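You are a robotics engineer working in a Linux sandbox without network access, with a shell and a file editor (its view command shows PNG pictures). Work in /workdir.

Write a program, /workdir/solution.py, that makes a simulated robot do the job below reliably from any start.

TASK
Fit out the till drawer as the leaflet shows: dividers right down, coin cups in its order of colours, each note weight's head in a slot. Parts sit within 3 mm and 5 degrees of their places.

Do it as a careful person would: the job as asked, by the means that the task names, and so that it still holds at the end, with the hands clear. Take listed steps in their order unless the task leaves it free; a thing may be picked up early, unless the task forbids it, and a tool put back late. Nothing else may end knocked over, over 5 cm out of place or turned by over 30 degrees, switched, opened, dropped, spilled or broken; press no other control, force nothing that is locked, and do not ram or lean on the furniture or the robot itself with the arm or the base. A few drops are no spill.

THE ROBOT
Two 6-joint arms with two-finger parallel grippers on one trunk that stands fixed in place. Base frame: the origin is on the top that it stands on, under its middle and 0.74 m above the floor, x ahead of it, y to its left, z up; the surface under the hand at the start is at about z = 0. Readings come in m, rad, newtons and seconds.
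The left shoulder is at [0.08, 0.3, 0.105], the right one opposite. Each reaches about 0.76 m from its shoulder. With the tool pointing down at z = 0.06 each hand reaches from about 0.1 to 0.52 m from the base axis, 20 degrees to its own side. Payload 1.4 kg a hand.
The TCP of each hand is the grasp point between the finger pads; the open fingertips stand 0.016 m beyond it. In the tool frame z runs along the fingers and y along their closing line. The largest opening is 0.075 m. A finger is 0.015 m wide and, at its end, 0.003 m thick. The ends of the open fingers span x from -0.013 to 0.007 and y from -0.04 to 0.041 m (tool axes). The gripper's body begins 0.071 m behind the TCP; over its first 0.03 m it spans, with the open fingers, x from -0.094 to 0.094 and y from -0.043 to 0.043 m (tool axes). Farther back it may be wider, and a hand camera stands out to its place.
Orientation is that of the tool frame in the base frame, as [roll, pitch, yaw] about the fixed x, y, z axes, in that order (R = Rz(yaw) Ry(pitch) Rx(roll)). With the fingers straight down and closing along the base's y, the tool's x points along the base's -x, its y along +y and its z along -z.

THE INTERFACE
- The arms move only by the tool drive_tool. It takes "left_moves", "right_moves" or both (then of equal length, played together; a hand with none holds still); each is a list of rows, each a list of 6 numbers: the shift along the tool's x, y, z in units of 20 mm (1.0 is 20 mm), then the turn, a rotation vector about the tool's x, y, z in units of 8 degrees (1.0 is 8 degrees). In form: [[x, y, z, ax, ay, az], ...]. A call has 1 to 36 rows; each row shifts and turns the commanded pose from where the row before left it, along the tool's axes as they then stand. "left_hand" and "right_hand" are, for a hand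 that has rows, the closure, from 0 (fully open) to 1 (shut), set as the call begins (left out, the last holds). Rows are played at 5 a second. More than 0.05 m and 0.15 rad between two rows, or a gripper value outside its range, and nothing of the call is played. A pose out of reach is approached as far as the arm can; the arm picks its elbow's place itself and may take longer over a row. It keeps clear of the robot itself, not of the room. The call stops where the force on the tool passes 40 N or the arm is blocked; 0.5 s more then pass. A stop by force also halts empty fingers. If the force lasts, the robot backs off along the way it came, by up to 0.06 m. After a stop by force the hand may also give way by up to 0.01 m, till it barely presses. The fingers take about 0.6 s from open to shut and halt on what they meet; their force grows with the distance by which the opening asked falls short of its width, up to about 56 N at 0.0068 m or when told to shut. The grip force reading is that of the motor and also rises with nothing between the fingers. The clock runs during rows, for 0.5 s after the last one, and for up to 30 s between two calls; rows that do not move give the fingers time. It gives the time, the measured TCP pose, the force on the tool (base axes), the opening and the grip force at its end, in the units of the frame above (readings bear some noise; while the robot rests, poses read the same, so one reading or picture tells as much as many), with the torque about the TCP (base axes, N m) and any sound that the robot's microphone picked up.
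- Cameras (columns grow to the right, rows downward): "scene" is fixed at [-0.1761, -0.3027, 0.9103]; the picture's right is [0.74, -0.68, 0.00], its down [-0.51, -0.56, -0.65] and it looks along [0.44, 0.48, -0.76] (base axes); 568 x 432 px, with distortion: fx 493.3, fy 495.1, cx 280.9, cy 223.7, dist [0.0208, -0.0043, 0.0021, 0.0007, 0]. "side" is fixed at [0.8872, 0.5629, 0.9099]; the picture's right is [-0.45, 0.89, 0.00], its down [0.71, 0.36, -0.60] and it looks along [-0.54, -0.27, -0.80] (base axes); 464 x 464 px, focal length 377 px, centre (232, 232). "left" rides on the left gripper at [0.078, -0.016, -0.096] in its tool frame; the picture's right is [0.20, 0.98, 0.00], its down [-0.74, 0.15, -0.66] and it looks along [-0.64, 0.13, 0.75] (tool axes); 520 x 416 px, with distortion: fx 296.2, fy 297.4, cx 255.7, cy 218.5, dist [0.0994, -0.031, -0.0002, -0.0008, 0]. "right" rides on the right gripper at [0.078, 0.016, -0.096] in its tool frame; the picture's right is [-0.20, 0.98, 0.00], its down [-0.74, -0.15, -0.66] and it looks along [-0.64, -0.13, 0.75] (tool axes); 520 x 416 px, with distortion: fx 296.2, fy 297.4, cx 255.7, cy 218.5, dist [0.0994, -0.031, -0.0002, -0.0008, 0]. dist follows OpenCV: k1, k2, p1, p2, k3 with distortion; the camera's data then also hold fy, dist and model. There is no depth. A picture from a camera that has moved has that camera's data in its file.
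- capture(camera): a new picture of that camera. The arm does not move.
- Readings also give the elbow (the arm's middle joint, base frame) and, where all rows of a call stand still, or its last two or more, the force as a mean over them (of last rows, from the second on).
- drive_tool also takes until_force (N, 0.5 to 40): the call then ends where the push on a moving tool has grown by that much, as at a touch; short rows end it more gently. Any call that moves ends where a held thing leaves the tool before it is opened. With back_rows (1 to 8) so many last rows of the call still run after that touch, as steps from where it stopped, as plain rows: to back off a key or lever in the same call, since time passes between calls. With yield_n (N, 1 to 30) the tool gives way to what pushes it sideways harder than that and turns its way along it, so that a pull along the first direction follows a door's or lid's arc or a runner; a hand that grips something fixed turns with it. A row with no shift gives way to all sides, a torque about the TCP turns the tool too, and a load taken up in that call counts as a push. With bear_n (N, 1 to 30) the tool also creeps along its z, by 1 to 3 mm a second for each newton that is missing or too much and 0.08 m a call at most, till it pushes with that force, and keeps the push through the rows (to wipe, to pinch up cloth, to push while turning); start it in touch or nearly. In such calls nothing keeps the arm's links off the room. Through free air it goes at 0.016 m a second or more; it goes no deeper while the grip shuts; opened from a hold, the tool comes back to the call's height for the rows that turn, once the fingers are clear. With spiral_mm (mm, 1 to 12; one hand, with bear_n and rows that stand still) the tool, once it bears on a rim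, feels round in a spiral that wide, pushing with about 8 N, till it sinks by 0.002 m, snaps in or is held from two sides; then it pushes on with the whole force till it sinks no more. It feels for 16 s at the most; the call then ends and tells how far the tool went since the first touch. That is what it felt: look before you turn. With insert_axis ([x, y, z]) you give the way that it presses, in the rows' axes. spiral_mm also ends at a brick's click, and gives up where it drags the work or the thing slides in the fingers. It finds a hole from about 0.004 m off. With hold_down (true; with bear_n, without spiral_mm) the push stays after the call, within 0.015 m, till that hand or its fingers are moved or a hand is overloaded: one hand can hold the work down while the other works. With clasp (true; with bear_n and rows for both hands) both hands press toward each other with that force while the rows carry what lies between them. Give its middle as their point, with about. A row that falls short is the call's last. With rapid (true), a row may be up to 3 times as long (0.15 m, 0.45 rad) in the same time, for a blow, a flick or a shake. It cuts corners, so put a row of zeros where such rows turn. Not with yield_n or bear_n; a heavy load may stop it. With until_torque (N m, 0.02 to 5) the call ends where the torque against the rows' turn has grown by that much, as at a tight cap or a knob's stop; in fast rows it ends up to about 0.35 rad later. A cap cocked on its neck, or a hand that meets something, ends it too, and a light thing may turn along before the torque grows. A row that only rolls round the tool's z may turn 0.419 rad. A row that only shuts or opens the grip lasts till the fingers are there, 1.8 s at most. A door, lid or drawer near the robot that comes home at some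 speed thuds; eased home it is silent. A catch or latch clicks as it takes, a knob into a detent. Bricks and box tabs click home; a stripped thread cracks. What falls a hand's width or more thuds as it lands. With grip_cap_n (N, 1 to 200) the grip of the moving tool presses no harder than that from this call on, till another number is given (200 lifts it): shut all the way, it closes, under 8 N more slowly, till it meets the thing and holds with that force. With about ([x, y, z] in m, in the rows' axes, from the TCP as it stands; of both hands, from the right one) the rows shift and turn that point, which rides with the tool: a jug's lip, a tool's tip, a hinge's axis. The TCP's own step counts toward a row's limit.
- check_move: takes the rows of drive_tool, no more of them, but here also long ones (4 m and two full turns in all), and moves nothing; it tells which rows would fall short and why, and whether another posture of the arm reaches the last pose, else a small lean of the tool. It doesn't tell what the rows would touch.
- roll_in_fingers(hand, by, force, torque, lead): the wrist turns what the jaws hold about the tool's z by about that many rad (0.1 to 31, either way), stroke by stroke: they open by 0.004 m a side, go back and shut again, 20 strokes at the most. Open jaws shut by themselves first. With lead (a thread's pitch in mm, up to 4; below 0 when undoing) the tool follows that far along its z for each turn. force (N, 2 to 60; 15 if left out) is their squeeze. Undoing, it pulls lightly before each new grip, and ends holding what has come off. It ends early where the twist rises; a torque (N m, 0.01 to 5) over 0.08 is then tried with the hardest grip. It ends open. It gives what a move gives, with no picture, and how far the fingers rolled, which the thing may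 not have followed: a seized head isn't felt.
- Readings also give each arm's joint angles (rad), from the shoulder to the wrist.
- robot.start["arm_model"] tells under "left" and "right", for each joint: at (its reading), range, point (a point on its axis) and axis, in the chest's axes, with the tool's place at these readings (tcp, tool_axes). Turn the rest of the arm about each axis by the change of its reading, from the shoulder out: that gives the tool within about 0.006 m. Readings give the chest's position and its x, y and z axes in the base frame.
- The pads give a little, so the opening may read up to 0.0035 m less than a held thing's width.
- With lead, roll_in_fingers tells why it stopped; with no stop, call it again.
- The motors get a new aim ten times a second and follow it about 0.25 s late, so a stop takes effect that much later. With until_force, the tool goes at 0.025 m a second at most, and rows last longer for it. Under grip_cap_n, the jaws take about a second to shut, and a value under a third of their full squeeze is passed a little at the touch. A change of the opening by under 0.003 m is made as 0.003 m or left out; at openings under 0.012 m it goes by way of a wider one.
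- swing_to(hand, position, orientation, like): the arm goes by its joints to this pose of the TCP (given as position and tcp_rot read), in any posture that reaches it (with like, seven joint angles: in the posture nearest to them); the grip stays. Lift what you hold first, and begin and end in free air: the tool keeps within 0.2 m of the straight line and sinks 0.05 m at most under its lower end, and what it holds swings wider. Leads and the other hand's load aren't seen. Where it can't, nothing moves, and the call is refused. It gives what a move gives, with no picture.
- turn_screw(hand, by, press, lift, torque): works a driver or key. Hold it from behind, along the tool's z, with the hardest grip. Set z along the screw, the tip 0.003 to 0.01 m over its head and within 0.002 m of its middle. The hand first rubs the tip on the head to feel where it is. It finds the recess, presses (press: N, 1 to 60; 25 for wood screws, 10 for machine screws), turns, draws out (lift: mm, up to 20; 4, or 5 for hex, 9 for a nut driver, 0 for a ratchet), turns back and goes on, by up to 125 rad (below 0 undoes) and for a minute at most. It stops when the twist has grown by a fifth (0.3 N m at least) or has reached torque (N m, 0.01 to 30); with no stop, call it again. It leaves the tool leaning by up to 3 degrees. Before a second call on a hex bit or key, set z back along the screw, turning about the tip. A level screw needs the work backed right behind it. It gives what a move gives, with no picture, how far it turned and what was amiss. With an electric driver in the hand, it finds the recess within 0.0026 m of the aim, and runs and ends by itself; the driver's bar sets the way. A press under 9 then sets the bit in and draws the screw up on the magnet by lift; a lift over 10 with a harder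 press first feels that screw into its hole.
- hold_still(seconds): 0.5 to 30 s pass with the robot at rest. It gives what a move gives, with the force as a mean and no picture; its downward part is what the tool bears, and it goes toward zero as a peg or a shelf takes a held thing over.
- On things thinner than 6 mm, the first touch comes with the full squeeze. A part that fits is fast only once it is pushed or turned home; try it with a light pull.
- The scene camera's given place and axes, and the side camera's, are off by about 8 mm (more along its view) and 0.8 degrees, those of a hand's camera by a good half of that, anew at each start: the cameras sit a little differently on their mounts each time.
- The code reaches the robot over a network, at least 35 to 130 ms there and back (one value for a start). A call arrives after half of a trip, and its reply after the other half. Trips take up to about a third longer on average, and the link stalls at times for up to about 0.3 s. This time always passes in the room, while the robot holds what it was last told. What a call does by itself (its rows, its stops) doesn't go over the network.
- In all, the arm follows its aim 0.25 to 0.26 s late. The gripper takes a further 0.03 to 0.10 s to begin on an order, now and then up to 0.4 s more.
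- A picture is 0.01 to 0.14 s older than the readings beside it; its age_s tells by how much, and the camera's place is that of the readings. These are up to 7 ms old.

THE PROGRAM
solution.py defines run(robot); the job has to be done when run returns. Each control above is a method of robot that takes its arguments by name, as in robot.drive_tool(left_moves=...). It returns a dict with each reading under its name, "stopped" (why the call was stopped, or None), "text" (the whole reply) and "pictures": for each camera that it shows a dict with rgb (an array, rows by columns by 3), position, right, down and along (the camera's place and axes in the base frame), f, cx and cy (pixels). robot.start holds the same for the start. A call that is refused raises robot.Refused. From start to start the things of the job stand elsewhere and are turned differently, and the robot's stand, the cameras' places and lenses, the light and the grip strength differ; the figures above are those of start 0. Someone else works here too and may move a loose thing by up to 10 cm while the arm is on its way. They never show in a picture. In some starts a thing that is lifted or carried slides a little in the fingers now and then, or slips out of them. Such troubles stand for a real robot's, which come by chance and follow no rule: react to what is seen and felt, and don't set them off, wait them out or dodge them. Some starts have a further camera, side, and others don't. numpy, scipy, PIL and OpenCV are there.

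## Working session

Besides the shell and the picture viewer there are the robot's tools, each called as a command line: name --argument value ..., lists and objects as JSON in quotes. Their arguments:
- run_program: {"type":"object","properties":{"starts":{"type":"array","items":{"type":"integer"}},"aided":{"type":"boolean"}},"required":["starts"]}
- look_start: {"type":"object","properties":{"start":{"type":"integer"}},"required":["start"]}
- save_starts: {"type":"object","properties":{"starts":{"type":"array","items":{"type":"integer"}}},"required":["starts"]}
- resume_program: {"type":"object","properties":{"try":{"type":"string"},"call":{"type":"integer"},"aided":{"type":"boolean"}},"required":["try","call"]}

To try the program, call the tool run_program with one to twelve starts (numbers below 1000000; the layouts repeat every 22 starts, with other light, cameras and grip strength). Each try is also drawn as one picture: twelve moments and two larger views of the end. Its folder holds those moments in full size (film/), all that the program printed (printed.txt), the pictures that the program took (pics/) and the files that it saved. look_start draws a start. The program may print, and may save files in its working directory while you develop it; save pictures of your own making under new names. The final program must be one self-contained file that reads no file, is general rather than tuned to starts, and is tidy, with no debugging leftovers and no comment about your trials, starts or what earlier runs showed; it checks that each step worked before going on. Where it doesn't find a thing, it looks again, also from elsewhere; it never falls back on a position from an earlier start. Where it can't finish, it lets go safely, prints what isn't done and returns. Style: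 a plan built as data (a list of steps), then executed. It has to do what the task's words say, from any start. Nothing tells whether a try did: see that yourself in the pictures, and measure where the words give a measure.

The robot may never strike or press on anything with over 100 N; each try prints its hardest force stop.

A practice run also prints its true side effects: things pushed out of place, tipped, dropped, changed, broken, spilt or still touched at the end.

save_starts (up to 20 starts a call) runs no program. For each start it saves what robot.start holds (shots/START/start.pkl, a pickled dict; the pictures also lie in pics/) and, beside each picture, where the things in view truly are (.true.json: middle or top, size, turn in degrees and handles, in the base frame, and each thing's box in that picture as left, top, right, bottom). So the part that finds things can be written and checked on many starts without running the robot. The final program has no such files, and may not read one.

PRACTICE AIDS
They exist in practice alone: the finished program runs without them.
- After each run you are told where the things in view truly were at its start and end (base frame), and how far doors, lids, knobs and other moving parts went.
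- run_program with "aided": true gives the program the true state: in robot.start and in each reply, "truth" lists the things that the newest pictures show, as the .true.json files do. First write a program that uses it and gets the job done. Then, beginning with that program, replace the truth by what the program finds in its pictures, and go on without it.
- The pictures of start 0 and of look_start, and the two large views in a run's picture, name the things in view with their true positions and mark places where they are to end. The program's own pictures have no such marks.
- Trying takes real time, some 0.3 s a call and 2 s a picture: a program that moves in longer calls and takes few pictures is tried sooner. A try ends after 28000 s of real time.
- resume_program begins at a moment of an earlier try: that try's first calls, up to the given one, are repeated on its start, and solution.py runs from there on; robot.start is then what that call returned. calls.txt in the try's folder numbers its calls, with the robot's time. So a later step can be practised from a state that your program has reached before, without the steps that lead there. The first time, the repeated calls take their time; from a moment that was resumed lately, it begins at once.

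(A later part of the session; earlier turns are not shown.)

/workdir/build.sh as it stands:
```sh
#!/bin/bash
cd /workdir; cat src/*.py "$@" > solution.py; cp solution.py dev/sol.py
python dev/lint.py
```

```bash
cd /workdir && cat src/h_eyes.py src/hw_ways.py
```

```text
# ---------------------------------------------------------------- looking at things

TABLE_TINT = (-0.07, 0.1, -0.65)
VAGUE = 14 * MM
SURE, LIKELY, FAINT = 0.6, 0.48, 0.3                     # qualities of a find
Find = namedtuple("Find", "quality pose spread pattern evidence", defaults=(None, None, None, 0))


def is_good(found):
    return found.score > 0.4 and found.length > 70 and found.share > 0.3 or found.score > 0.65 and found.length > 300


def is_whole(found):
    return is_good(found) and found.ends > 0.45 * found.score


class Eyes:
    """Takes pictures and brings the room's beliefs into line with them."""

    def __init__(self, robot, room):
        self.robot, self.room = robot, room
        self.cameras = {name: room.arms[name].camera if name in HANDS else Frame(room.estimate)
                        for name in robot.start["pictures"]}
        self.table_tints = {name: [] for name in self.cameras}

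    def take(self, name):
        """Takes a picture and balances its colours on the table, the bluest large thing in sight."""
        picture = self.robot.capture(camera=name)["pictures"][name]
        if name not in HANDS:
            self.cameras[name].put(camera_pose(picture), sigmas_of([10, 10, 20], 1.0))
        view = View(picture, self.cameras[name])
        points = carry(inverse(view.camera.pose), self.room.random.uniform([0.05, -0.45, 0], [0.55, 0.45, 0], (800, 3)))
        points = points[view.inside(view.project(points)) & (points[:, 2] > 0.05)]
        self.table_tints[name] += list(sample(view.tints, view.project(points[~self.hider(view, None)(points)])))
        tints = np.array(self.table_tints[name] or [TABLE_TINT])
        blueness = tints[:, 1] - tints[:, 0]
        view.tints -= np.median(tints[np.abs(blueness - np.percentile(blueness, 80, method="nearest")) < 0.06], 0)
        return view

    def hider(self, view, part):
        """A test of whether the robot or another thing hides points, given in the camera's frame."""
        back = inverse(view.camera.pose)
        bodies = [self.room.body(arm, load=False) for arm in self.room.arms.values()]
        middles, radii = carry(back, np.vstack([body[0] for body in bodies])), np.tile(BALL_RADII, 2)
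        keep = np.linalg.norm(middles, axis=1) > 0.055
        others = [(other.shape, inverse(back @ other.pose)) for other in self.room.parts
                  if other.known and other is not part]

        def hidden(points):
            eye = np.zeros(3)
            out = behind_balls(eye, points, middles[keep], radii[keep] + MM)
            for shape, into in others:
                middle = carry(inverse(into), shape.middle)
                near = ~out & behind_balls(eye, 10 * points, middle[None], np.array([shape.radius]))
                near |= ~out & (np.linalg.norm(middle) < shape.radius)
                if near.any():
                    out[near] = shape.hides(into[:3, 3], np.maximum(carry(into, points[near]), (-1, -1, shape.floor)))
            return out
        return hidden

    def outline(self, view, part):
        return outline(view, part.shape, part.seen_from(view.camera), self.hider(view, part))

    def believe(self, view, part, found):
        """Takes a fit into the filter, less what the guess had added to it."""
        jacobian = part.jacobian(view.camera)
        step = to_twist(inverse(part.seen_from(view.camera)) @ found.pose)
        pull = found.information @ step + np.linalg.solve(part.spread(view.camera) + 1e-12 * np.eye(6), step)
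        floor = np.diag(sigmas_of(0.15, 0.15 * MM / part.shape.radius / DEG) ** 2)
        soften = np.linalg.inv(np.eye(6) + found.information @ floor)
        self.room.estimate.absorb(jacobian, soften @ found.information, soften @ pull)

    def measure(self, view, part):
        return fit(view, part, part.seen_from(view.camera), part.spread(view.camera),
                   self.hider(view, part), self.room.random)

    def track(self, view, parts=None):
        """Measures these things, or else all known ones, each carrier before what it carries.  Gives the fits.

        Where it is only vaguely known how a thing stands to the camera, a like one could be taken for it.
        So, unless it was asked for, it then has to be in plain view and may not be one of a carrier's row.
        """
        fits = {}
        for part in sorted(parts or self.room.parts, key=lambda part: part.parent is not None):
            if part.known:
                found = self.measure(view, part)
                vague = parts is None and np.trace(part.spread(view.camera)[:2, :2]) > VAGUE ** 2
                if vague and (part.parent is not None or found.score < 0.6 or found.share < 0.45):
                    found = Fit(found.pose)
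                if part.paint == "brass":         # it mirrors what is around it, which dulls its edges
                    found = found._replace(score=1.2 * found.score)
                if is_good(found):
                    self.believe(view, part, found)
                fits[part] = found
        return fits

    def watch(self, arms, parts):
        """Measures things with these hands' cameras.  Gives those that are seen.

        Where they fit badly, it tries whether they have shifted, or a camera sits otherwise to its fingers.
        """
        estimate, views, trials = self.room.estimate, [self.take(arm.hand) for arm in arms], []
        before = estimate.save()
        for share, camera_mm, handicap in ((0, 0, 0), (1, 0, 0.12), (2.5, 3, 0.2)):
            estimate.restore(before)
            for part in parts:
                part.jog(share)
            for arm in arms:
                arm.tool.strain(2 * share)
                arm.camera.loosen(sigmas_of(camera_mm if arm.held else 0, 0))
            fits = [pair for view in views for pair in self.track(view, parts).items()]
            matches = [edge_matches(view, part.paint, self.outline(view, part)) for view in views for part in parts]
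            merit = sum(some.sum() / max(len(some), 80) for some in matches) - handicap
            trials.append((merit, {part for part, found in fits if is_good(found)}, estimate.save()))
            if all(found.score > 0.6 or found.length < 70 for _, found in fits):
                break
        _, seen, best = max(trials, key=lambda trial: trial[0])
        estimate.restore(best)
        return seen

    def rate(self, view, part, pattern):
        """Fits a thing that has just been put somewhere, and what it carries, to the view.  Tells how well it fits.

        Its worst member and the ends weigh most, since a row of like things or grooves also fits one place aside.
        """
        fits = []
        for member in self.room.family(part):
            fits.append(self.measure(view, member))
            if fits[-1].length > 70 and fits[-1].score > 0.25:
                self.believe(view, member, fits[-1])
        lengths = [found.length for found in fits]
        if sum(lengths) < 100 or not self.room.has_space_for(part):
            return 0
        score, weakest = np.average([(found.score, found.weakest) for found in fits], 0, lengths)
        score = np.sqrt(score * min([found.score for found in fits if found.length > 150] + [score]))
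        in_sight = min(np.mean([found.share for found in fits]) / (0.62 if len(fits) == 1 else 0.52), 1) ** 2
        ends = np.clip(min(found.ends / (0.8 * found.score + 1e-9) for found in fits), 0.6, 1)
        at, hidden, painted = part.seen_from(view.camera), self.hider(view, part), []
        for paint, spots in pattern.marks.items():
            spots = carry(inverse(pattern.rest), spots)
            seen = carry(at, spots[~part.shape.hides(inverse(at)[:3, 3], spots)])
            pixels = view.project(seen[view.inside(view.project(seen)) & ~hidden(seen)])
            painted.append((sample(view.paint(paint), pixels).sum() + 0.5) / (len(pixels) + 1))
        return in_sight * ends * np.cbrt(score * weakest * min(painted))

    def unexplained(self, view, parts):
        """Marks the pixels that show neither the robot nor one of these things."""
        mask = np.ones(view.image.shape[:2], np.float32)
        back = inverse(view.camera.pose)
        for part in parts:
            if part.known:
                for box in part.shape.boxes:
                    points = carry(back @ part.pose, list(itertools.product(*np.linspace(*box.T, 6).T)))
                    pixels = view.project(points[points[:, 2] > 0.02]).round().astype(np.int32)
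                    if len(pixels):
                        cv2.fillConvexPoly(mask, cv2.convexHull(pixels), 0)
        for arm in self.room.arms.values():
            for middle, radius in zip(carry(back, self.room.body(arm, load=False)[0]), BALL_RADII):
                if middle[2] > 1.5 * radius and np.abs(middle[:2]).max() < 1.2 * middle[2]:
                    pixel = view.project(middle).round().astype(int)
                    cv2.circle(mask, pixel, int(view.focal[0] * radius / middle[2]), 0, -1)
        return cv2.erode(mask, np.ones((5, 5)))

    def search(self, view, part, enough):
        """Seeks a thing anew on the table and takes its best place if that fits well enough.  Gives the find.

        The best place is also tried the other way round; in doubt, the thing points as it did before.
        """
        estimate, random = self.room.estimate, self.room.random
        pattern = template([(member.shape, part.rest if member is part else member.local, member.paint)
                            for member in self.room.family(part)], random)
        kept, former = estimate.save(), yaw_of(part.pose) if part.known else None
        part.forget()
        blank, best = estimate.save(), Find(0)
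        for place in [*propose(view, pattern, self.unexplained(view, self.room.parts), random), None]:
            if place is None and best.quality < FAINT:
                break
            place = flat_pose(*best.pose[:2, 3], yaw_of(best.pose) + np.pi) if place is None else place
            part.put(place, sigmas_of([300, 300, 0.3], [0.1, 0.1, 4 if part.shape.radius > 0.1 else 8]))
            reach = np.linalg.norm((place - view.camera.pose)[:3, 3])
            estimate.absorb(part.jacobian(view.camera)[:2], np.eye(2) / (0.015 * reach) ** 2, np.zeros(2))
            part.shift(part.rest)
            quality = self.rate(view, part, pattern) * (0.9 if former and np.cos(yaw_of(place) - former) < 0 else 1)
            if quality > best.quality:
                best = Find(quality, part.pose)
                kept = estimate.save() if quality >= enough else kept
            estimate.restore(blank)
        estimate.restore(kept)
        return best

    def guess_fallen(self, view, part, around):
        """Rough guesses at how a thing may lie around a point, on the table or on other things."""
        random, guesses = self.room.random, []
        alike = [other for other in self.room.parts if other.paint == part.paint]
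        unexplained = self.unexplained(view, alike + [self.room.leaflet])
        for rest, tilted in itertools.product(RESTS[part.shape], (False, True)):
            pattern = template([(part.shape, rest, part.paint)], random)
            turning = np.minimum(6 * MM / part.shape.levers, 0.2)
            if not tilted:
                turning = np.maximum(turning * np.abs(rest[2, :3]), 1 * DEG)
            for place in propose(view, pattern, unexplained, random, around, tilted, count=3):
                ray = unit(carry(inverse(place @ rest), view.camera.pose[:3, 3]))
                spread = np.diag(np.r_[np.full(3, 3 * MM), turning] ** 2)
                spread[:3, :3] += np.outer(ray, ray) * (18 * MM) ** 2
                guesses.append(Find(0, place @ rest, spread, pattern))
        return guesses

    def try_guess(self, view, part, guess, keep=False):
        """Fits a guess at a missing thing to the view.  Gives the find; one that lies level counts for more."""
        estimate = self.room.estimate
        blank = estimate.save()
        part.put(guess.pose, sigmas_of(2, 1))
        estimate.spread[part.slots, part.slots] += guess.spread
        self.room.ground(part, 0)
        quality = self.rate(view, part, guess.pattern) * (1 if np.abs(part.pose[2, :3]).max() > 0.997 else 0.92)
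        self.room.ground(part, 8 * MM if keep else 0)
        found = Find(quality, part.pose, part.spread(view.camera), guess.pattern, guess.evidence + quality - FAINT)
        if not keep:
            estimate.restore(blank)
        return found

    def support(self, view, part, turn):
        """How well the edges that a half turn of a thing and its load would change are seen, before and after it."""
        sides = []
        for _ in range(2):
            sides.append([(member.paint, self.outline(view, member)) for member in self.room.family(part)])
            part.shift(turn)
        support = [0, 0]
        for side, (own, other) in enumerate((sides, sides[::-1])):
            others = np.vstack([lines.pixels for _, lines in other])
            for paint, lines in own:
                apart = (np.linalg.norm(lines.pixels[:, None] - others, axis=-1) > 2.5).all(1)
                support[side] += (edge_matches(view, paint, lines) - 0.3)[apart].sum()
        return support

    def turn_right(self, views, part):
        """Puts right a thing that was taken the wrong way round or, if it seems tipped, the wrong way up."""
        axes = np.eye(3)[0 if part.tipped and part.shape is not WEIGHT else 2:]
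        pivot = pose((0, 0, part.shape.middle[2]))
        half_turns = [pivot @ pose(turn=np.pi * axis) @ inverse(pivot) for axis in axes]
        support = np.zeros((len(half_turns), 2))
        for view in views:
            support += [self.support(view, part, turn) for turn in half_turns]
        gains = support[:, 1] - np.maximum(support[:, 0], 0)
        if gains.max() > 1.5:
            part.shift(half_turns[gains.argmax()])
            for member in self.room.family(part):
                member.jog(1)


# ---------------------------------------------------------------- the ways into the seats

# A way has points of the thing to watch, the pose where it hovers, how far the points may be off there, and stages.
# A stage has a path, which should bring the points below a height and within a leeway, in so many tries.
# All is against the seat, in millimetres and degrees.  The soft arm lags far behind a thing that it drags,
# so a path that ends at a stop leads well beyond it.
Way = namedtuple("Way", "probes hover leeway stages")
Stage = namedtuple("Stage", "path pace below tries leeway", defaults=(1, np.inf))
OVER = (RIM - FLOOR) / MM


def spot(x=0.0, y=0.0, z=0.0, about_x=0.0, about_y=0.0):
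    return pose(np.multiply((x, y, z), MM), np.multiply((about_x, about_y, 0), DEG))


def divider_way(half, side, last_stages):
    """Leaning, the divider dips one lower edge into its grooves, is drawn against their walls and set upright.

    It goes only a little way in before the next look, for one end left on the rim twists it in the fingers.
    """
    lean = -9 * side
    touch = spot(0, -2.5 * side, OVER - 4.5, lean)
    enter = [spot(0, 18 * side, OVER - 10, lean), spot(0, 4 * side, OVER - 12), spot(z=OVER - 13)]
    return Way([(half, 0, 0), (-half, 0, 0)], lifted(touch, 9.5 * MM), (0.9, 1.5, 2.5),
               [Stage([touch, *enter], SLOW, OVER - 6), *last_stages])


def long_way(side):
    """The long divider ends well centred, for its notches must meet the short ones."""
    return divider_way(169, side, [Stage([spot(z=3)], EASY, 8, 6, (0.7, np.inf))])


def short_way(side):
    """Half way down, the short divider is drawn to and fro till its notch takes the long one."""
    return divider_way(116, side, [Stage([spot(z=26)], EASY, 32),
                                   Stage([spot(x * side, 0, 17) for x in (0, 16, -16, 0)], SLOW, 21, 4),
                                   Stage([spot(z=0)], EASY, 6, 2)])


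def cup_way(side, front):
    """Tipped, the cup dips one corner into its pocket, is drawn into the pocket's corner and set level."""
    tip = (3.5 * front, 3 * side)
    enter = [spot(-3 * side, 3.5 * front, 44, *tip), spot(8 * side, -8 * front, 44, *tip),
             spot(3 * side, -3 * front, 40), spot(z=34)]
    return Way(CUP.corners[::2] / MM, spot(-3 * side, 3.5 * front, OVER + 7, *tip), (2, 2, 3),
               [Stage(enter, EASY, 42), Stage([spot(z=1)], EASY, 6, 2)])


def weight_way(x, y):
    """The weight's head goes straight down its slot, aimed this much aside."""
    return Way([(0, 52, 0), (0, -10, 0)], spot(x, y, OVER + 6), (0.9, 0.9, 3),
               [Stage([spot(x, y, OVER - 12)], SLOW, OVER - 6), Stage([spot(x, y, OVER - 26)], EASY, OVER - 19),
                Stage([spot(x / 2, y / 2, 2)], EASY, 9, 5, (1.7, 2))])


def poses_on(way):
    return np.array([lifted(way.hover, 6 * MM), way.hover, *way.stages[0].path, spot(z=20), spot()])


def ways_into(shape, seat=np.eye(4)):
    """The ways to try, one after another.  A cup is first drawn against the front wall, the highest round it."""
    if shape is WEIGHT:
        return [weight_way(1.3 * x, 1.3 * y) for x, y in ((0, 0), (0, 0), (1, -1), (-1, -1), (1, 1), (-1, 1))]
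    if shape is CUP:
        return [cup_way(side, front * np.sign(seat[1, 1])) for front in (1, -1) for side in (1, -1)]
    return [(long_way if shape is LONG else short_way)(side) for side in (1, -1)]
```

```bash
cd /workdir && cat src/i_grips.py src/j_scout.py
```

```text
# ---------------------------------------------------------------- choosing grips, and places to change them

RISE = 72 * MM                       # a lift that takes any thing over the drawer's rim
TABLE_HALF = 0.64                    # the table reaches at least this far to each side of the drawer's first place
HOVER = 32 * MM                      # the open fingers wait this far over their grip, clear of all things
CLEAR, TIGHT = 3 * MM, -1 * MM       # the gap wanted round the balls that enclose a hand, and the least one
Leg = namedtuple("Leg", "cost arm part grip place final taker", defaults=(None,))


class Grip(namedtuple("Grip", "pose spot rest width opening press cost")):
    """A tool pose in a thing's frame, for taking it from above while it rests in a certain way.

    The spot is where the pads touch it, with z toward where the hand comes from and y along the closing line.
    """

    def backed(self, distance):
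        return lifted(self.pose, distance, self.spot[:3, 2])

    def up(self, place):
        return (place @ self.spot)[..., :3, 2]


def grips_on(shape, spots, yaws, width, opening, tips=10, press=0, rolls=((0, 0),)):
    """The grips that leave the open fingers clear, in mm and degrees.  A spot is x, y and z, and a cost.

    The fingertips reach so far beyond the spot; for a flat thing they are pressed on, onto the table.
    """
    fingers = HAND_BALLS[:, :3] + np.outer(HAND_BALLS[:, 4], [0, opening * MM / 2, 0])
    grips = []
    for roll, (*point, cost), yaw, lean in itertools.product(rolls, spots, yaws, range(-48, 49, 8)):
        rest = lying(shape, *roll)
        spot = pose_of(rest[:3, :3].T, np.multiply(point, MM)) @ flat_pose(0, 0, yaw * DEG)
        grip = spot @ pose(turn=(0, np.pi + lean * DEG, 0)) @ pose((0, 0, (tips - 16) * MM))
        if (shape.distance(carry(grip, fingers)) - HAND_BALLS[:, 3]).min() > 2 * MM:
            grips.append(Grip(grip, spot, rest, width * MM, opening * MM, press * MM, cost + (lean / 30) ** 2))
    return grips


def along(places, height, scale):
    """Spots on a divider; they cost the more, the farther they are from its middle."""
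    return [(x, 0, height, (x / scale) ** 2) for x in places]


ABOUT_X, ABOUT_Y = ((90, 0), (-90, 0)), ((0, 90), (0, -90))
GRIPS = {
    LONG: grips_on(LONG, along((-150, -110, -60, -42, -22, 22, 42, 60, 110, 150), 33, 60), (0, 180), 6, 24)
    + grips_on(LONG, along((-150, -115, -55, -25, 25, 55, 115, 150), 23, 80), (0, 180), 46, 58, 1, 5, ABOUT_X),
    SHORT: grips_on(SHORT, along((-105, -90, -75, -15, 0, 15, 30, 50, 75, 105), 33, 50), (0, 180), 6, 24)
    + grips_on(SHORT, along((-105, -75, -15, 15, 45, 75, 105), 23, 80), (0, 180), 46, 58, 1, 5, ABOUT_X),
    CUP: grips_on(CUP, [(0, y, z, (y / 20) ** 2 + (z - 29) / 6) for y in range(-15, 16, 5) for z in (29, 35)],
                  (90, 270), 4, 24)
    + grips_on(CUP, [(x, 0, 24, 1) for x in (-6, 6)], (0, 180), 64, 75)
    + grips_on(CUP, [(x, y, 29, 2) for x in (-19, 19) for y in (-30.7, 30.7)], (0, 180), 2.6, 20)
    + grips_on(CUP, [(x, 0, 29, 2) for x in (-36.7, 36.7)], (90, 270), 2.6, 20)
    + grips_on(CUP, [(x, 0, 14, 0) for x in (-20, 0, 20)], (0, 180), 64, 75, rolls=[(180, 0)])
    + [grip for side in (1, -1) for grip in
       grips_on(CUP, [(x, 29 * side, 19, 0) for x in (-20, 0, 20)], (0, 180), 38, 52, rolls=[(90 * side, 0)])
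       + grips_on(CUP, [(35 * side, y, 19, 0) for y in (-15, 0, 15)], (90, 270), 38, 52, rolls=[(0, -90 * side)])],
    WEIGHT: grips_on(WEIGHT, [(0, 0, 32, 0)], range(0, 360, 15), 12, 34)
    + grips_on(WEIGHT, [(0, y, 2.5, 0) for y in (-45, -35, 22)], (90, 270), 5, 22, 5.5, 4, ABOUT_Y)
    + grips_on(WEIGHT, [(0, 0, z, 0) for z in (28, 34)], (0, 180), 12, 30, 5.5, 4, ABOUT_Y)
    + grips_on(WEIGHT, [(0, y, 2.5, 1) for y in (-48, -35)], (90, 270), 15, 32, 6, 0, [(180, 0), (-120, 0)]),
}


def is_upright(grip):
    return grip.rest[2, 2] > 0.5


class Planner:
    """Finds the next move that brings a thing to its place.

    That is straight there, or by way of the table or, as for a thing that has fallen over, of the other hand.
    """

    CHANGE = 3.0                     # what putting a thing down on the way costs

    def __init__(self, room):
        self.room = room

    def strains(self, arm, places, grips):
        """For each place and grip, a cost that grows as the arm nears its limits on the way up from there."""
        tools = [np.asarray(places)[:, None] @ [grip.backed(height) for grip in grips] for height in (0, RISE)]
        margin = np.min([arm.margin(arm.chain.solve(some)) for some in tools], 0)
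        return np.where(margin > 0.05, 0.15 / np.maximum(margin, 0.05), np.inf)

    def approach(self, leg, place):
        """Postures in coming down on the thing at this place."""
        return leg.arm.chain.solve(place @ [leg.grip.backed(height) for height in (0, 0.02, 0.045, RISE)])

    def gap(self, leg, place):
        """The room that the open hand has in that."""
        return self.room.clearance(leg.arm, self.approach(leg, place), leg.grip.opening,
                                   self.room.obstacles([leg.part]), load=False, alone=True).min()

    def options(self, part, places):
        """The legs that end at one of these places, with any arm and grip that can be used there.

        Each failure with the thing adds chance to the costs, so that the next try goes another way, and allows
        for a little less room, since the balls are larger than the hand.
        """
        legs, grips = [], [grip for grip in GRIPS[part.shape] if grip.up(places[0])[2] > 0.5]
        for arm in self.room.arms.values() if grips else []:
            costs = self.strains(arm, places, grips) + [grip.cost for grip in grips]
            costs += self.room.random.uniform(0, 2 * part.failures, costs.shape)
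            legs += [Leg(costs[i, k], arm, part, grips[k], places[i], True) for i, k in np.argwhere(costs < np.inf)]
        gaps = [self.gap(leg, leg.place) for leg in legs]
        legs = [leg._replace(cost=leg.cost + 3 * max(CLEAR - gap, 0) / MM)
                for leg, gap in zip(legs, gaps) if gap > TIGHT * min(1 + part.failures, 4)]
        return sorted(legs, key=lambda leg: leg.cost)

    def free_spots(self, part, rest=np.eye(4)):
        """Poses on the table that leave room round the thing, and a cost for crowding."""
        middle = self.room.table_middle
        grid = np.arange(0.08, 0.5, 0.025), np.arange(-TABLE_HALF, TABLE_HALF, 0.025), np.arange(0, 360, 20) * DEG
        spots = np.array([flat_pose(x, middle + y, yaw) for x, y, yaw in itertools.product(*grid)]) @ rest
        local, radii = part.balls(np.eye(4))
        middles = local @ np.swapaxes(spots[:, :3, :3], 1, 2) + spots[:, None, :3, 3]
        gaps = np.minimum(middles[..., 0] - 0.03, TABLE_HALF - np.abs(middles[..., 1] - middle)).min(1) - radii[0]
        for arm in self.room.arms.values():
            apart = np.linalg.norm(middles[..., :2] - arm.chain.base[:2], axis=-1).min(1)
            gaps = np.minimum(gaps, apart - 0.11 - radii[0])
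        for shape, at in self.room.obstacles([part]):
            near = (gaps > 0.01) & (np.linalg.norm(spots[:, :3, 3] - carry(at, shape.middle), axis=1)
                                    < shape.radius + part.shape.radius + 0.1)
            apart = in_batches(lambda some: shape.distance(some).min(1), carry(inverse(at), middles[near]), 500)
            gaps[near] = np.minimum(gaps[near], apart - radii[0])
        return spots[gaps > 0.015], 0.03 / np.minimum(gaps[gaps > 0.015], 0.1)

    def aside(self, leg):
        """The leg, led to a free spot where the thing rests as it did before, or None."""
        spots, crowding = self.free_spots(leg.part, leg.grip.rest)
        costs = self.strains(leg.arm, spots, [leg.grip])[:, 0] + crowding
        for i in np.argsort(costs)[:300]:
            if costs[i] < np.inf and self.gap(leg, lifted(spots[i], leg.grip.press)) > CLEAR:
                return leg._replace(cost=leg.cost + 3 * self.CHANGE, place=spots[i], final=False)
        return None

    def cheapest(self, spots, legs):
        """For each spot: the least cost of using one of these legs' grips there, and that leg."""
        costs = np.hstack([self.strains(leg.arm, spots, [leg.grip]) + leg.cost for leg in legs[:80]])
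        return costs.min(1), [legs[i] for i in costs.argmin(1)]

    def by_table(self, part, picks, puts):
        """Legs to a free spot from which one of the puts can go on, the best first."""
        spots, crowding = self.free_spots(part)
        (first_costs, firsts), (second_costs, seconds) = self.cheapest(spots, picks), self.cheapest(spots, puts)
        costs = first_costs + second_costs + crowding + self.CHANGE
        for i in np.argsort(costs)[:300]:
            if costs[i] < np.inf and all(self.gap(legs[i], spots[i]) > CLEAR for legs in (firsts, seconds)):
                yield firsts[i]._replace(cost=costs[i], place=spots[i], final=False)

    def by_air(self, pick, puts):
        """Legs to a place in the air where the other hand can take the thing by an upright grip, the best first.

        The grips of the puts are preferred.
        """
        arm, random = self.room.other(pick.arm), self.room.random
        spots = np.tile(np.eye(4), (5000, 1, 1))
        spots[:, :3, :3] = Rotation.from_quat(random.normal(size=(len(spots), 4))).as_matrix()
        spots[:, :3, 3] = random.uniform((0.22, -0.12, 0.14), (0.42, 0.12, 0.3), (len(spots), 3))
        spots = spots[np.argsort(self.strains(pick.arm, spots, [pick.grip])[:, 0])[:250]]
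        grips = list(filter(is_upright, GRIPS[pick.part.shape]))
        onward = [min([put.cost for put in puts if put.arm is arm and put.grip is grip] + [grip.cost + 2 * self.CHANGE])
                  for grip in grips]
        costs = pick.cost + self.strains(pick.arm, spots, [pick.grip]) + self.strains(arm, spots, grips) + onward
        for k in np.argsort(costs.min(0)):
            for i in np.argsort(costs[:, k])[:2]:
                taker = Leg(0, arm, pick.part, grips[k], spots[i], False)
                if costs[i, k] < np.inf and self.can_pass(pick, taker):
                    yield pick._replace(cost=costs[i, k] + self.CHANGE, place=spots[i], final=False, taker=taker)

    def can_pass(self, giver, taker):
        """Whether the two arms and the thing between them keep clear of each other and of all else."""
        place, part, radii = taker.place, taker.part, 1.25 * BALL_RADII
        bodies = [leg.arm.chain.balls(self.approach(leg, place), leg.grip.opening) for leg in (giver, taker)]
        return (all(ball_gaps(moving, radii, still[0], radii).min() > CLEAR for moving, still in (bodies, bodies[::-1]))
                and all(shape.distance(carry(inverse(at), part.balls(place)[0])).min() > 0.06
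                        for shape, at in self.room.obstacles([part]) + [(LOW, np.eye(4))])
                and min(self.gap(giver, place), self.gap(taker, place)) > ROOMY)

    def next_leg(self, part, goals):
        """The first leg of the best way to one of the goals, with the cost of the whole way, or None."""
        picks = [Leg(0, arm, part, part.grip, part.pose, True) for arm in self.room.arms.values() if arm.held is part]
        picks, entries = picks or self.options(part, [part.pose]), [poses_on(way) for way in ways_into(part.shape)]
        puts = [put for put in self.options(part, goals) if any(
            put.arm.margin(put.arm.chain.solve(put.place @ entry @ put.grip.pose)).min() > 0.04 for entry in entries)]
        upright = [pick for pick in picks if is_upright(pick.grip)]
        ways = [put._replace(cost=pick.cost + put.cost - put.grip.cost) for pick in upright for put in puts
                if pick.arm is put.arm and pick.grip is put.grip]
        if upright and puts and all(way.cost > 2 * self.CHANGE for way in ways):
            ways += itertools.islice(self.by_table(part, upright, puts), 1)
        if not ways:
            givers = [pick for pick in picks
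                      if not is_upright(pick.grip) or any(put.arm is not pick.arm for put in puts)]
            ways += itertools.islice(filter(None, (next(self.by_air(pick, puts), None) for pick in givers[:30])), 4)
        if not ways and picks:
            return self.aside(picks[0])
        return min(ways, key=lambda way: way.cost, default=None)


# ---------------------------------------------------------------- finding the things

class Scout:
    """Moves the hand cameras about to find things and to check on them."""

    def __init__(self, room, eyes):
        self.room, self.eyes = room, eyes
        self.hints = []

    def missing(self):
        return [part for part in self.room.parts if not part.known and not isinstance(part.parent, Part)]

    def scan(self, name, enough):
        """Takes a picture and seeks all missing things in it.  Doubtful finds are kept as hints."""
        view = self.eyes.take(name)
        self.eyes.track(view)
        failed = set()
        for part in self.missing():
            if part.name not in failed:
                found = self.eyes.search(view, part, enough)
                if not part.known:
                    failed.add(part.name)
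                    if found.quality > FAINT:
                        self.hints.append((found, part.name))

    def sweep(self):
        """Swings each hand camera over its side of the table, then asks the fixed cameras."""
        for arm in self.room.arms.values():
            self.room.park(arm)
        for arm in self.room.arms.values():
            for bearing in BEARINGS:
                self.room.travel(arm, raised(bearing))
                self.scan(arm.hand, SURE)
            self.room.park(arm)
        for name in self.eyes.cameras:
            if name not in HANDS:
                self.scan(name, SURE + 0.06)

    def follow_hints(self):
        hints, self.hints = sorted(self.hints, key=lambda hint: -hint[0].quality)[:12], []
        for found, name in hints:
            part = next((part for part in self.missing() if part.name == name), None)
            if part is not None:
                part.put(found.pose, sigmas_of([15, 15, 1], [0.3, 0.3, 8]))
                if not self.room.has_space_for(part) or not self.inspect(part, anew=True):
                    part.forget()

    def comb(self, wanted):
        """Looks over the table patch by patch, from close by, till the wanted things are found."""
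        for x, y in itertools.product((0.6, 0.4, 0.2), (0, 0.25, -0.25, 0.5, -0.5)):
            if all(part.known for part in wanted):
                return
            patch = np.array(list(itertools.product((x - 0.1, x + 0.1), (y - 0.12, y + 0.12), (0, 0.1))))
            for arm in itertools.islice(self.views_of(patch, (0.3, 0.55)), 1):
                self.scan(arm.hand, SURE)
            self.follow_hints()

    def find(self, wanted):
        """Makes sure that it is known where these things are."""
        for seek in (self.sweep, lambda: self.comb(wanted)) * 2:
            if not all(part.known for part in wanted):
                seek()
                self.follow_hints()
                self.room.surveyed = self.room.leaflet.known
        for part in wanted:
            if not part.known:
                raise Hopeless(f"the {part.name} was not found")

    def views_of(self, points, distances, subject=None, visited=None):
        """Brings a free hand's camera to one good view of the points after another, each from elsewhere."""
        arms = sorted(self.room.arms.values(), key=lambda arm: np.linalg.norm(arm.chain.base - points.mean(0)))
        visited = [] if visited is None else visited
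        for arm in (arm for arm in arms if arm.held is None):
            self.room.park(self.room.other(arm))
            for posture in self.room.vantages(arm, points, distances, subject):
                eye = carry(arm.chain.tool(posture), arm.camera.local[:3, 3])
                if all(np.linalg.norm(eye - other) > 0.4 * distances[0] for other in visited):
                    visited.append(eye)
                    try:
                        self.room.travel(arm, posture, 0)
                    except Trouble:
                        continue
                    yield arm

    def looks_at(self, part):
        """Two views of a thing from close by, each with whether the thing is in its place."""
        distances = (0.27, 0.55) if part.shape.radius > 0.1 else (0.19, 0.4)
        corners = np.vstack([member.corners for member in self.room.family(part)])
        for arm in itertools.islice(self.views_of(corners, distances, part), 2):
            view = self.eyes.take(arm.hand)
            yield view, is_whole(self.eyes.track(view)[part])

    def tell_ends(self, view, part):
        """Settles which way round a thing is.  Notches, or a tipped cup's opening, do not show from all sides."""
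        more = (other for other, _ in self.looks_at(part)) if part.shape is SHORT or part.tipped else []
        self.eyes.turn_right(itertools.chain([view], more), part)

    def inspect(self, part, anew=False):
        """Looks at a thing and seeks it there if it is not in its place.  Tells whether it is seen."""
        for view, in_place in self.looks_at(part):
            if in_place and not anew or self.eyes.search(view, part, LIKELY).quality >= LIKELY:
                self.tell_ends(view, part)
                return True
        return False

    def seek_fallen(self, part):
        """Seeks a thing around where it was, lying in any way, till two or more views agree.  Tells whether they did.

        Finds are followed up only while their evidence grows.  In doubt, a short divider points as it did before.
        """
        last, pointed = part.middle * [1, 1, 0], part.pose[:3, 0]
        reach, finds, visited, bar = 0.7 * part.shape.radius + 0.06, [], [], 0
        patch = np.array(list(itertools.product((-reach, 0, reach), (-reach, 0, reach), (0.03,))))
        patches = [last, last, *(last + 0.15 * turns(2, np.arange(6) * 2.4)[..., 0])]
        part.forget()
        for _ in range(14):
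            if not finds and not patches:
                break
            around, bar = (finds[0].pose[:3, 3], bar + 0.04) if finds else (patches.pop(0), 0)
            points = carry(finds[0].pose, part.balls(np.eye(4))[0] * 1.2) if finds else around + patch
            distances = (0.19, 0.45) if finds and part.shape.radius < 0.1 else (0.28, 0.55)
            arm = next(self.views_of(points, distances, visited=visited), None)
            if arm is None:
                finds = finds[1:]
                continue
            view = self.eyes.take(arm.hand)
            self.eyes.track(view)
            again = [self.eyes.try_guess(view, part, find) for find in finds]
            fresh = [self.eyes.try_guess(view, part, guess) for guess in self.eyes.guess_fallen(view, part, around)]
            best = max([find.quality for find in again + fresh], default=0)
            agreed = [(new.evidence, old) for old, new in zip(finds, again) if new.quality > max(best - 0.08, FAINT)]
            evidence, guess = max(agreed, key=lambda pair: pair[0], default=(0, None))
            if evidence >= 2 * (LIKELY - FAINT):
                self.eyes.try_guess(view, part, guess, keep=True)
                if part.shape is SHORT and part.pose[:3, 0] @ pointed < 0:
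                    part.shift(HALF_TURN)
                self.tell_ends(view, part)
                return True
            finds = [find for find in again + fresh if find.quality > FAINT and find.evidence > bar]
            finds = sorted(finds, key=lambda find: -find.evidence)[:8]
        return False

    def locate(self, part):
        """Makes sure of where a thing is: by a close look or, failing that, by a new search."""
        if not (part.known and not part.fallen and self.inspect(part)):
            part.fallen = part.known and part.shape in RESTS and self.seek_fallen(part)
            if not part.fallen:
                part.forget()
                self.find([part])
                self.inspect(part)
            elif self.room.is_over_drawer(part):
                part.attach(self.room.drawer)
        for member in self.room.family(part):
            member.inspected, member.doubted = True, False

    def read_leaflet(self):
        """The colours of the cups in the leaflet's plan, from left to right."""
        leaflet = self.room.leaflet
        spots = np.array(PLAN_CUPS)[:, None] + [(x * MM, 0, z * MM) for x in (-8, -5, 5, 8) for z in (-5, 0, 5)]
        matches = np.zeros((4, 4))
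        plan = carry(leaflet.pose, leaflet.shape.boxes[1].T)
        for arm in itertools.islice(self.views_of(plan, (0.25, 0.5), leaflet), 5):
            view = self.eyes.take(arm.hand)
            seen = is_whole(self.eyes.track(view)[leaflet])
            pixels = view.project(carry(leaflet.seen_from(view.camera), spots))
            if seen and view.inside(pixels).all():
                matches += [sample(view.paint(colour), pixels).mean(1) for colour in CUP_COLOURS]
                ranked = sorted((matches[order, range(4)].sum(), order) for order in itertools.permutations(range(4)))
                if ranked[-1][0] > max(ranked[-2][0] + 0.6, 2.5):
                    return [CUP_COLOURS[i] for i in ranked[-1][1]]
        leaflet.forget()
        self.room.surveyed = False
        raise Trouble("the leaflet could not be read")
```

```bash
cd /workdir && cat src/k_hands.py src/l_job.py
```

```text
# ---------------------------------------------------------------- taking, fitting in and letting go

class Hands:
    """Works with one hand while the other one's camera watches."""

    def __init__(self, room, eyes, scout):
        self.room, self.eyes, self.scout = room, eyes, scout

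    def grasp(self, leg):
        """Comes down on a thing, correcting the aim by the hand's own camera, and shuts the fingers on it."""
        arm, part, grip = leg.arm, leg.part, leg.grip
        self.room.travel(arm, arm.chain.solve(part.pose @ grip.backed(RISE)), grip.opening)
        planned, up = part.pose, grip.up(part.pose)
        for turn in range(4):
            seen = self.eyes.watch([arm], [part])
            if turn > 0 and not seen or not is_near(planned, part.pose, sigmas_of(15, 10)):
                part.doubted = True
                arm.rise(RISE - HOVER, up)
                raise Trouble(f"the {part.name} is not where it was")
            above = part.pose @ grip.backed(HOVER)
            if turn > 0 and np.linalg.norm(np.cross((above - arm.tool.pose)[:3, 3], up)) < 2 * MM:
                break
            arm.settle(above)
        up = grip.up(part.pose)
        arm.glide([lifted(arm.tool.pose, (part.pose @ grip.pose - arm.tool.pose)[:3, 3] @ up - grip.press, up)], EASY)
        arm.set_fingers(0)
        if abs(arm.opening + 1 * MM - grip.width) > min(2.5 * MM, grip.width / 2):
            part.doubted = True
            self.withdraw(arm, grip.opening, up)
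            raise Trouble(f"the fingers did not get the {part.name}")
        spin = 30 if len(part.shape.posts) else 0.3
        part.attach(arm.tool)
        part.loosen(sigmas_of([1, 6, 1], [4, 1, 5]), grip.spot)
        part.expect(inverse(grip.pose), sigmas_of([50, 0.2, 50], [0.3, 30, spin]), grip.spot)
        if not arm.has_gripped:                 # only a held thing shows where the fingers are to the camera
            arm.camera.loosen(sigmas_of(3, 0))
        arm.held, arm.has_gripped, part.grip, part.fallen = part, True, grip, False

    def pick(self, leg):
        from_drawer = leg.part.parent is self.room.drawer
        self.room.park(self.room.other(leg.arm))
        self.grasp(leg)
        leg.arm.glide([lifted(leg.arm.tool.pose, height) for height in (20 * MM, RISE)], BRISK)
        if from_drawer:
            self.lift_clear(leg.arm)

    def lift_clear(self, arm):
        """Raises the held thing till all of it is seen to be over the drawer's rim; it may turn as it comes free."""
        for _ in range(4):
            self.check(arm)
            short_by = RIM + 12 * MM - arm.held.corners[:, 2].min()
            if short_by < 6 * MM or not arm.rise(short_by):
                return

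    def hand_over(self, giver, taker):
        """Holds a thing out at the place of the other hand's leg, and lets go once that hand has it."""
        part, grip = giver.held, giver.held.grip
        self.room.travel(giver, giver.chain.solve(taker.place @ grip.pose))
        self.check(giver)
        giver.settle(self.tool_for(giver, taker.place))
        self.check(giver)
        self.grasp(taker)
        giver.held = None
        self.withdraw(giver, grip.opening, grip.up(part.pose))
        self.room.park(giver)
        self.check(taker.arm)

    def withdraw(self, arm, opening, up=UP):
        arm.relax()
        arm.set_fingers(opening)
        arm.rise(RISE - 10 * MM, up)

    def let_go(self, arm, parent, place):
        """Opens the fingers and rises.  The thing is then taken to rest as it would at this place in the parent."""
        part, grip = arm.held, arm.held.grip
        part.attach(parent)
        part.loosen(sigmas_of([1, 1, 5], [3, 3, 1]), inverse(grip.rest))
        part.expect(place, sigmas_of([50, 50, 1], [1, 1, 30]), inverse(grip.rest))
        arm.held = part.grip = None
        self.withdraw(arm, min(grip.width + 14 * MM, FULL_OPENING))
        part.doubted = part not in self.eyes.watch([arm, self.room.other(arm)], [self.room.drawer, part])

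    def tool_for(self, arm, place):
        return place @ inverse(arm.held.local)

    def bring(self, arm, place):
        """Carries the held thing over a place, and brings the other hand's camera to see it there."""
        watcher, part = self.room.other(arm), arm.held
        self.room.travel(arm, arm.chain.solve(self.tool_for(arm, lifted(place, RISE + 5 * MM))))
        down = arm.chain.solve(self.tool_for(arm, place))
        avoid = [np.concatenate(both) for both in zip(self.room.body(arm), self.room.body(arm, down))]
        points = carry(lifted(place, OVER * MM), part.balls(np.eye(4))[0])
        for posture in self.room.vantages(watcher, points, (0.2, 0.55), None, avoid)[::10]:
            try:
                self.room.travel(watcher, posture)
                break
            except Trouble:
                continue

    def check(self, arm):
        """Measures the drawer and the held thing.  Gives those that were seen."""
        arm.held.jog(0.15)
        arm.tool.strain()
        self.room.drawer.jog(0.15)
        return self.eyes.watch([arm, self.room.other(arm)], [self.room.drawer, arm.held])

    def misses(self, arm, seat, way, wanted=np.eye(4)):
        """How far the held thing's points are from where they would be at the wanted pose, in millimetres."""
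        place = inverse(seat) @ arm.held.seen_from(self.room.drawer)
        return carry(place - wanted, np.multiply(way.probes, MM)) / MM

    def ease(self, arm, seat, way):
        """How far the arm stays from its limits on this way; below zero if the hand would touch something."""
        postures = arm.chain.solve(self.tool_for(arm, self.room.drawer.pose @ seat @ poses_on(way)))
        margin = arm.margin(postures).min()
        if margin > 0 and self.room.clearance(arm, postures[-2:], load=False, alone=True).min() < 3 * TIGHT:
            return -1
        return margin

    def hover(self, arm, seat, way):
        arm.take_command()
        for _ in range(5):
            arm.settle(self.tool_for(arm, self.room.drawer.pose @ seat @ way.hover))
            self.check(arm)
            if (np.abs(self.misses(arm, seat, way, way.hover)) < way.leeway).all():
                return

    def go_through(self, arm, seat, way):
        """Plays the stages.  Tells whether all of them worked."""
        for stage in way.stages:
            for _ in range(stage.tries):
                arm.glide(self.tool_for(arm, self.room.drawer.pose @ seat @ stage.path), stage.pace)
                self.check(arm)
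                misses = self.misses(arm, seat, way)
                worked = misses[:, 2].max() < stage.below
                if worked and (np.abs(misses[:, :2]) < stage.leeway).all() or np.ptp(misses[:, 2]) > 12:
                    break
            if not worked:
                return False
        return True

    def insert(self, arm, seat):
        part, drawer = arm.held, self.room.drawer
        for _ in range(3):
            planned = drawer.pose
            self.bring(arm, planned @ seat)
            if drawer not in self.check(arm):
                self.scout.locate(drawer)
            elif is_near(planned, drawer.pose, sigmas_of(15, 5)):
                break
        else:
            raise Trouble("the drawer is not seen")
        for turn in range(6):
            rated = [(self.ease(arm, seat, way), way) for way in ways_into(part.shape, seat)]
            easiest = max(ease for ease, _ in rated)
            ways = [way for ease, way in sorted(rated, key=lambda pair: pair[0] < 0.6 * easiest) if ease > 0.02]
            if not ways:
                raise Trouble(f"the {part.name} cannot be fitted with this grip")
            way = ways[turn % len(ways)]
            self.hover(arm, seat, way)
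            if self.go_through(arm, seat, way):
                return self.let_go(arm, drawer, seat)
            self.lift_clear(arm)
        drawer.doubted = True
        raise Trouble(f"the {part.name} did not go in")

    def set_down(self, arm, place):
        self.bring(arm, place)
        self.check(arm)
        for height in (10 * MM, 5 * MM):
            arm.settle(self.tool_for(arm, lifted(place, height)))
            self.check(arm)
        arm.glide([lifted(arm.tool.pose, (place - arm.held.pose)[2, 3] - 2 * MM)], SLOW)
        self.check(arm)
        self.let_go(arm, None, place)

    def lower_and_leave(self, arm):
        """Lowers the held thing onto whatever is under it, and lets it go there."""
        part = arm.held
        arm.glide([lifted(arm.tool.pose, -part.corners[:, 2].min())], EASY, until_force=8)
        arm.held = None
        self.withdraw(arm, part.grip.opening)


# ---------------------------------------------------------------- the job

Step = namedtuple("Step", "title places")            # places: for each thing of the step, the seats that it may take

# How far off a seated thing may seem.  Walls keep all but the long divider and the weights within a millimetre.
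TOLERANCES = {LONG: sigmas_of([1.3, 5, 3], [6, 1.5, 3]), SHORT: sigmas_of([3.5, 5, 3], [6, 2, 3]),
              CUP: sigmas_of([3.5, 3.5, 3], 4), WEIGHT: sigmas_of([2.3, 3, 3], 3.5)}


def make_plan(room, colours):
    """The leaflet's steps, in its order."""
    return [Step("the long divider", {room.dividers[0]: [LONG_SEAT]}),
            Step("the short dividers", {divider: SHORT_SEATS for divider in room.dividers[1:]}),
            Step("the coin cups", {room.cups[colour]: [seat] for colour, seat in zip(colours, CUP_SEATS)}),
            Step("the note weights", {weight: WEIGHT_SEATS for weight in room.weights})]


def ways_round(part, seat):
    """The poses in which a thing fills its seat: some are the same from both ends."""
    return [seat, seat @ HALF_TURN] if part.shape in (LONG, CUP) else [seat]


class Fitter:
    """Carries out the steps, checks each one and recovers from what goes wrong."""

    def __init__(self, robot):
        self.room = Room(robot)
        self.eyes = Eyes(robot, self.room)
        self.scout = Scout(self.room, self.eyes)
        self.hands = Hands(self.room, self.eyes, self.scout)
        self.planner = Planner(self.room)

    def sits_in(self, part, seat):
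        if not part.known or part.parent is not self.room.drawer:
            return False
        tolerance = TOLERANCES[part.shape]
        return any(is_near(place, part.local, tolerance) for place in ways_round(part, seat))

    def open_places(self, step):
        """The things of the step that are not yet in place, each with the seats that are still free."""
        return {part: [seat for seat in seats if not any(self.sits_in(other, seat) for other in step.places)]
                for part, seats in step.places.items() if not any(self.sits_in(part, seat) for seat in seats)}

    def advance(self, places):
        """Makes the easiest move that brings one of these things nearer to its seat."""
        drawer = self.room.drawer
        places = {part: seats for part, seats in places.items() if part.grip} or places
        legs = [self.planner.next_leg(part, [drawer.pose @ place for seat in seats for place in ways_round(part, seat)])
                for part, seats in places.items()]
        if not any(legs):
            for part in places:
                part.doubted, part.failures = True, part.failures + 1
            raise Trouble("no hand can make the next move")
        leg = min(filter(None, legs), key=lambda leg: (not leg.part.fallen, leg.cost))
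        if not leg.part.inspected:
            return self.scout.locate(leg.part)
        seat = inverse(drawer.pose) @ leg.place
        try:
            if leg.arm.held is None:
                self.hands.pick(leg)
            if leg.final:
                self.hands.insert(leg.arm, seat)
            elif leg.taker:
                self.hands.hand_over(leg.arm, leg.taker)
            else:
                self.hands.set_down(leg.arm, leg.place)
        except Trouble:
            leg.part.failures += 1
            raise

    def put_away(self):
        """Sets down on the table whatever a hand still holds."""
        for arm in self.room.arms.values():
            part = arm.held
            if part is not None:
                self.hands.lift_clear(arm)
                self.room.park(self.room.other(arm))
                leg = self.planner.aside(Leg(0, arm, part, part.grip._replace(pose=inverse(part.local)), None, False))
                if leg is None:
                    raise Trouble(f"no place to set down the {part.name}")
                self.hands.set_down(arm, leg.place)
                part.doubted = True

    def clear_doubts(self):
        for part in self.room.parts:
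            if part.doubted and part.parent is self.room.rack:
                self.scout.locate(self.room.rack)
            if part.doubted:
                self.scout.locate(part)

    def prepare(self):
        """Finds all things and reads the leaflet.  Gives the plan."""
        self.scout.find(self.room.parts)
        plan = make_plan(self.room, self.scout.read_leaflet())
        for part in (self.room.drawer, self.room.rack):
            self.scout.locate(part)
        self.room.table_middle = self.room.drawer.middle[1]
        return plan

    def carry_out(self, step):
        self.put_away()
        for _ in range(10 * len(step.places)):
            self.clear_doubts()
            if not self.open_places(step):
                return
            self.advance(self.open_places(step))
        raise Hopeless("the things did not stay in their places")

    def finish(self):
        """Leaves both hands empty and raised, whatever has happened."""
        with contextlib.suppress(Trouble):
            self.put_away()
        for arm in self.room.arms.values():
            with contextlib.suppress(Trouble):
                if arm.held is not None:
                    self.hands.lower_and_leave(arm)
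            with contextlib.suppress(Trouble):
                self.room.park(arm)


def persist(title, action, *arguments):
    """Does something, and begins again where it goes wrong."""
    for _ in range(12):
        try:
            return action(*arguments)
        except Hopeless:
            raise
        except Trouble as trouble:
            print(f"{title}: {trouble}; trying again")
    raise Hopeless("too many tries failed")


def run(robot):
    fitter = Fitter(robot)
    left = ["all of it"]
    try:
        plan = persist("looking round", fitter.prepare)
        for index, step in enumerate(plan):
            left = [step.title for step in plan[index:]]
            persist(step.title, fitter.carry_out, step)
        print("The drawer is fitted out.")
    except Hopeless as trouble:
        print(f"Not done: {', '.join(left)} ({trouble}).")
    fitter.finish()
```

```bash
cd /workdir && cat dev/endcheck.py | head -40; cat dev/lint.py; cat dev/ev.sh; ./build.sh; awk 'length>120' solution.py | head; wc -l solution.py
```

```text
"""endcheck.py RUN...: last true places of seated parts against their seats (aided runs)"""
import sys; sys.path.insert(0,'/workdir/dev')
from tools import *
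from sol import *
for d in sorted(sum([glob.glob(f'/workdir/runs/{a}') for a in sys.argv[1:]],[])):
    try: st,log=pickle.load(open(d+'/log.pkl','rb'))
    except FileNotFoundError: continue
    res={}
    for e in log:
        T=e['reply'].get('truth') or []; D=[t for t in T if t['name']=='till drawer']
        if not D: continue
        B=inverse(true_pose(D[0]))
        for t in T:
            sh=SHAPES.get(t['name']); seats={LONG:[LONG_SEAT],SHORT:SHORT_SEATS,CUP:CUP_SEATS,WEIGHT:WEIGHT_SEATS}.get(sh,[])
            for i,s in enumerate(seats):
                c=carry(B,t['centre']); off=(c-carry(s,sh.middle))*1e3
                if np.abs(off).max()<12: res[t['name'][:2],i]=np.r_[off,(t['yaw']-D[0]['yaw']-yaw_of(s)/DEG+90)%180-90]
    print(d.split('/')[-1],len(res),' '.join(f"{k}:"+','.join(f'{x:.1f}' for x in max([v for kk,v in res.items() if kk[0]==k],key=lambda v:np.linalg.norm(v[:3]))) for k in ('lo','sh','co','no') if any(kk[0]==k for kk in res)))
import dis,builtins,types,sys,re
sys.path.insert(0,'/workdir'); src=open('/workdir/solution.py').read(); g={}; exec(compile(src,'solution.py','exec'),g)
def walk(c):
    for i in dis.get_instructions(c):
        if i.opname=='LOAD_GLOBAL' and i.argval not in g and not hasattr(builtins,i.argval): print('UNDEFINED',i.argval,'in',c.co_name)
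    for k in c.co_consts:
        if isinstance(k,types.CodeType): walk(k)
walk(compile(src,'solution.py','exec'))
defs=set(re.findall(r'def (\w+)',src))
for o,m in set(re.findall(r'\b(self|room|eyes|scout|hands|arm|part|tool|planner)\.(\w+)\(',src)):
    if m not in defs and m not in ('Refused',): print('NO METHOD?',o,m)
#!/bin/bash
# events around troubles: ev.sh RUN [lines after]
grep -v "^#[0-9]* \(hov\|go[0-9]\|\[\)" /workdir/runs/$1/dbg.txt | cut -c1-165 | grep -A${2:-6} -B1 "FAULT\|>>"
2348 solution.py
```

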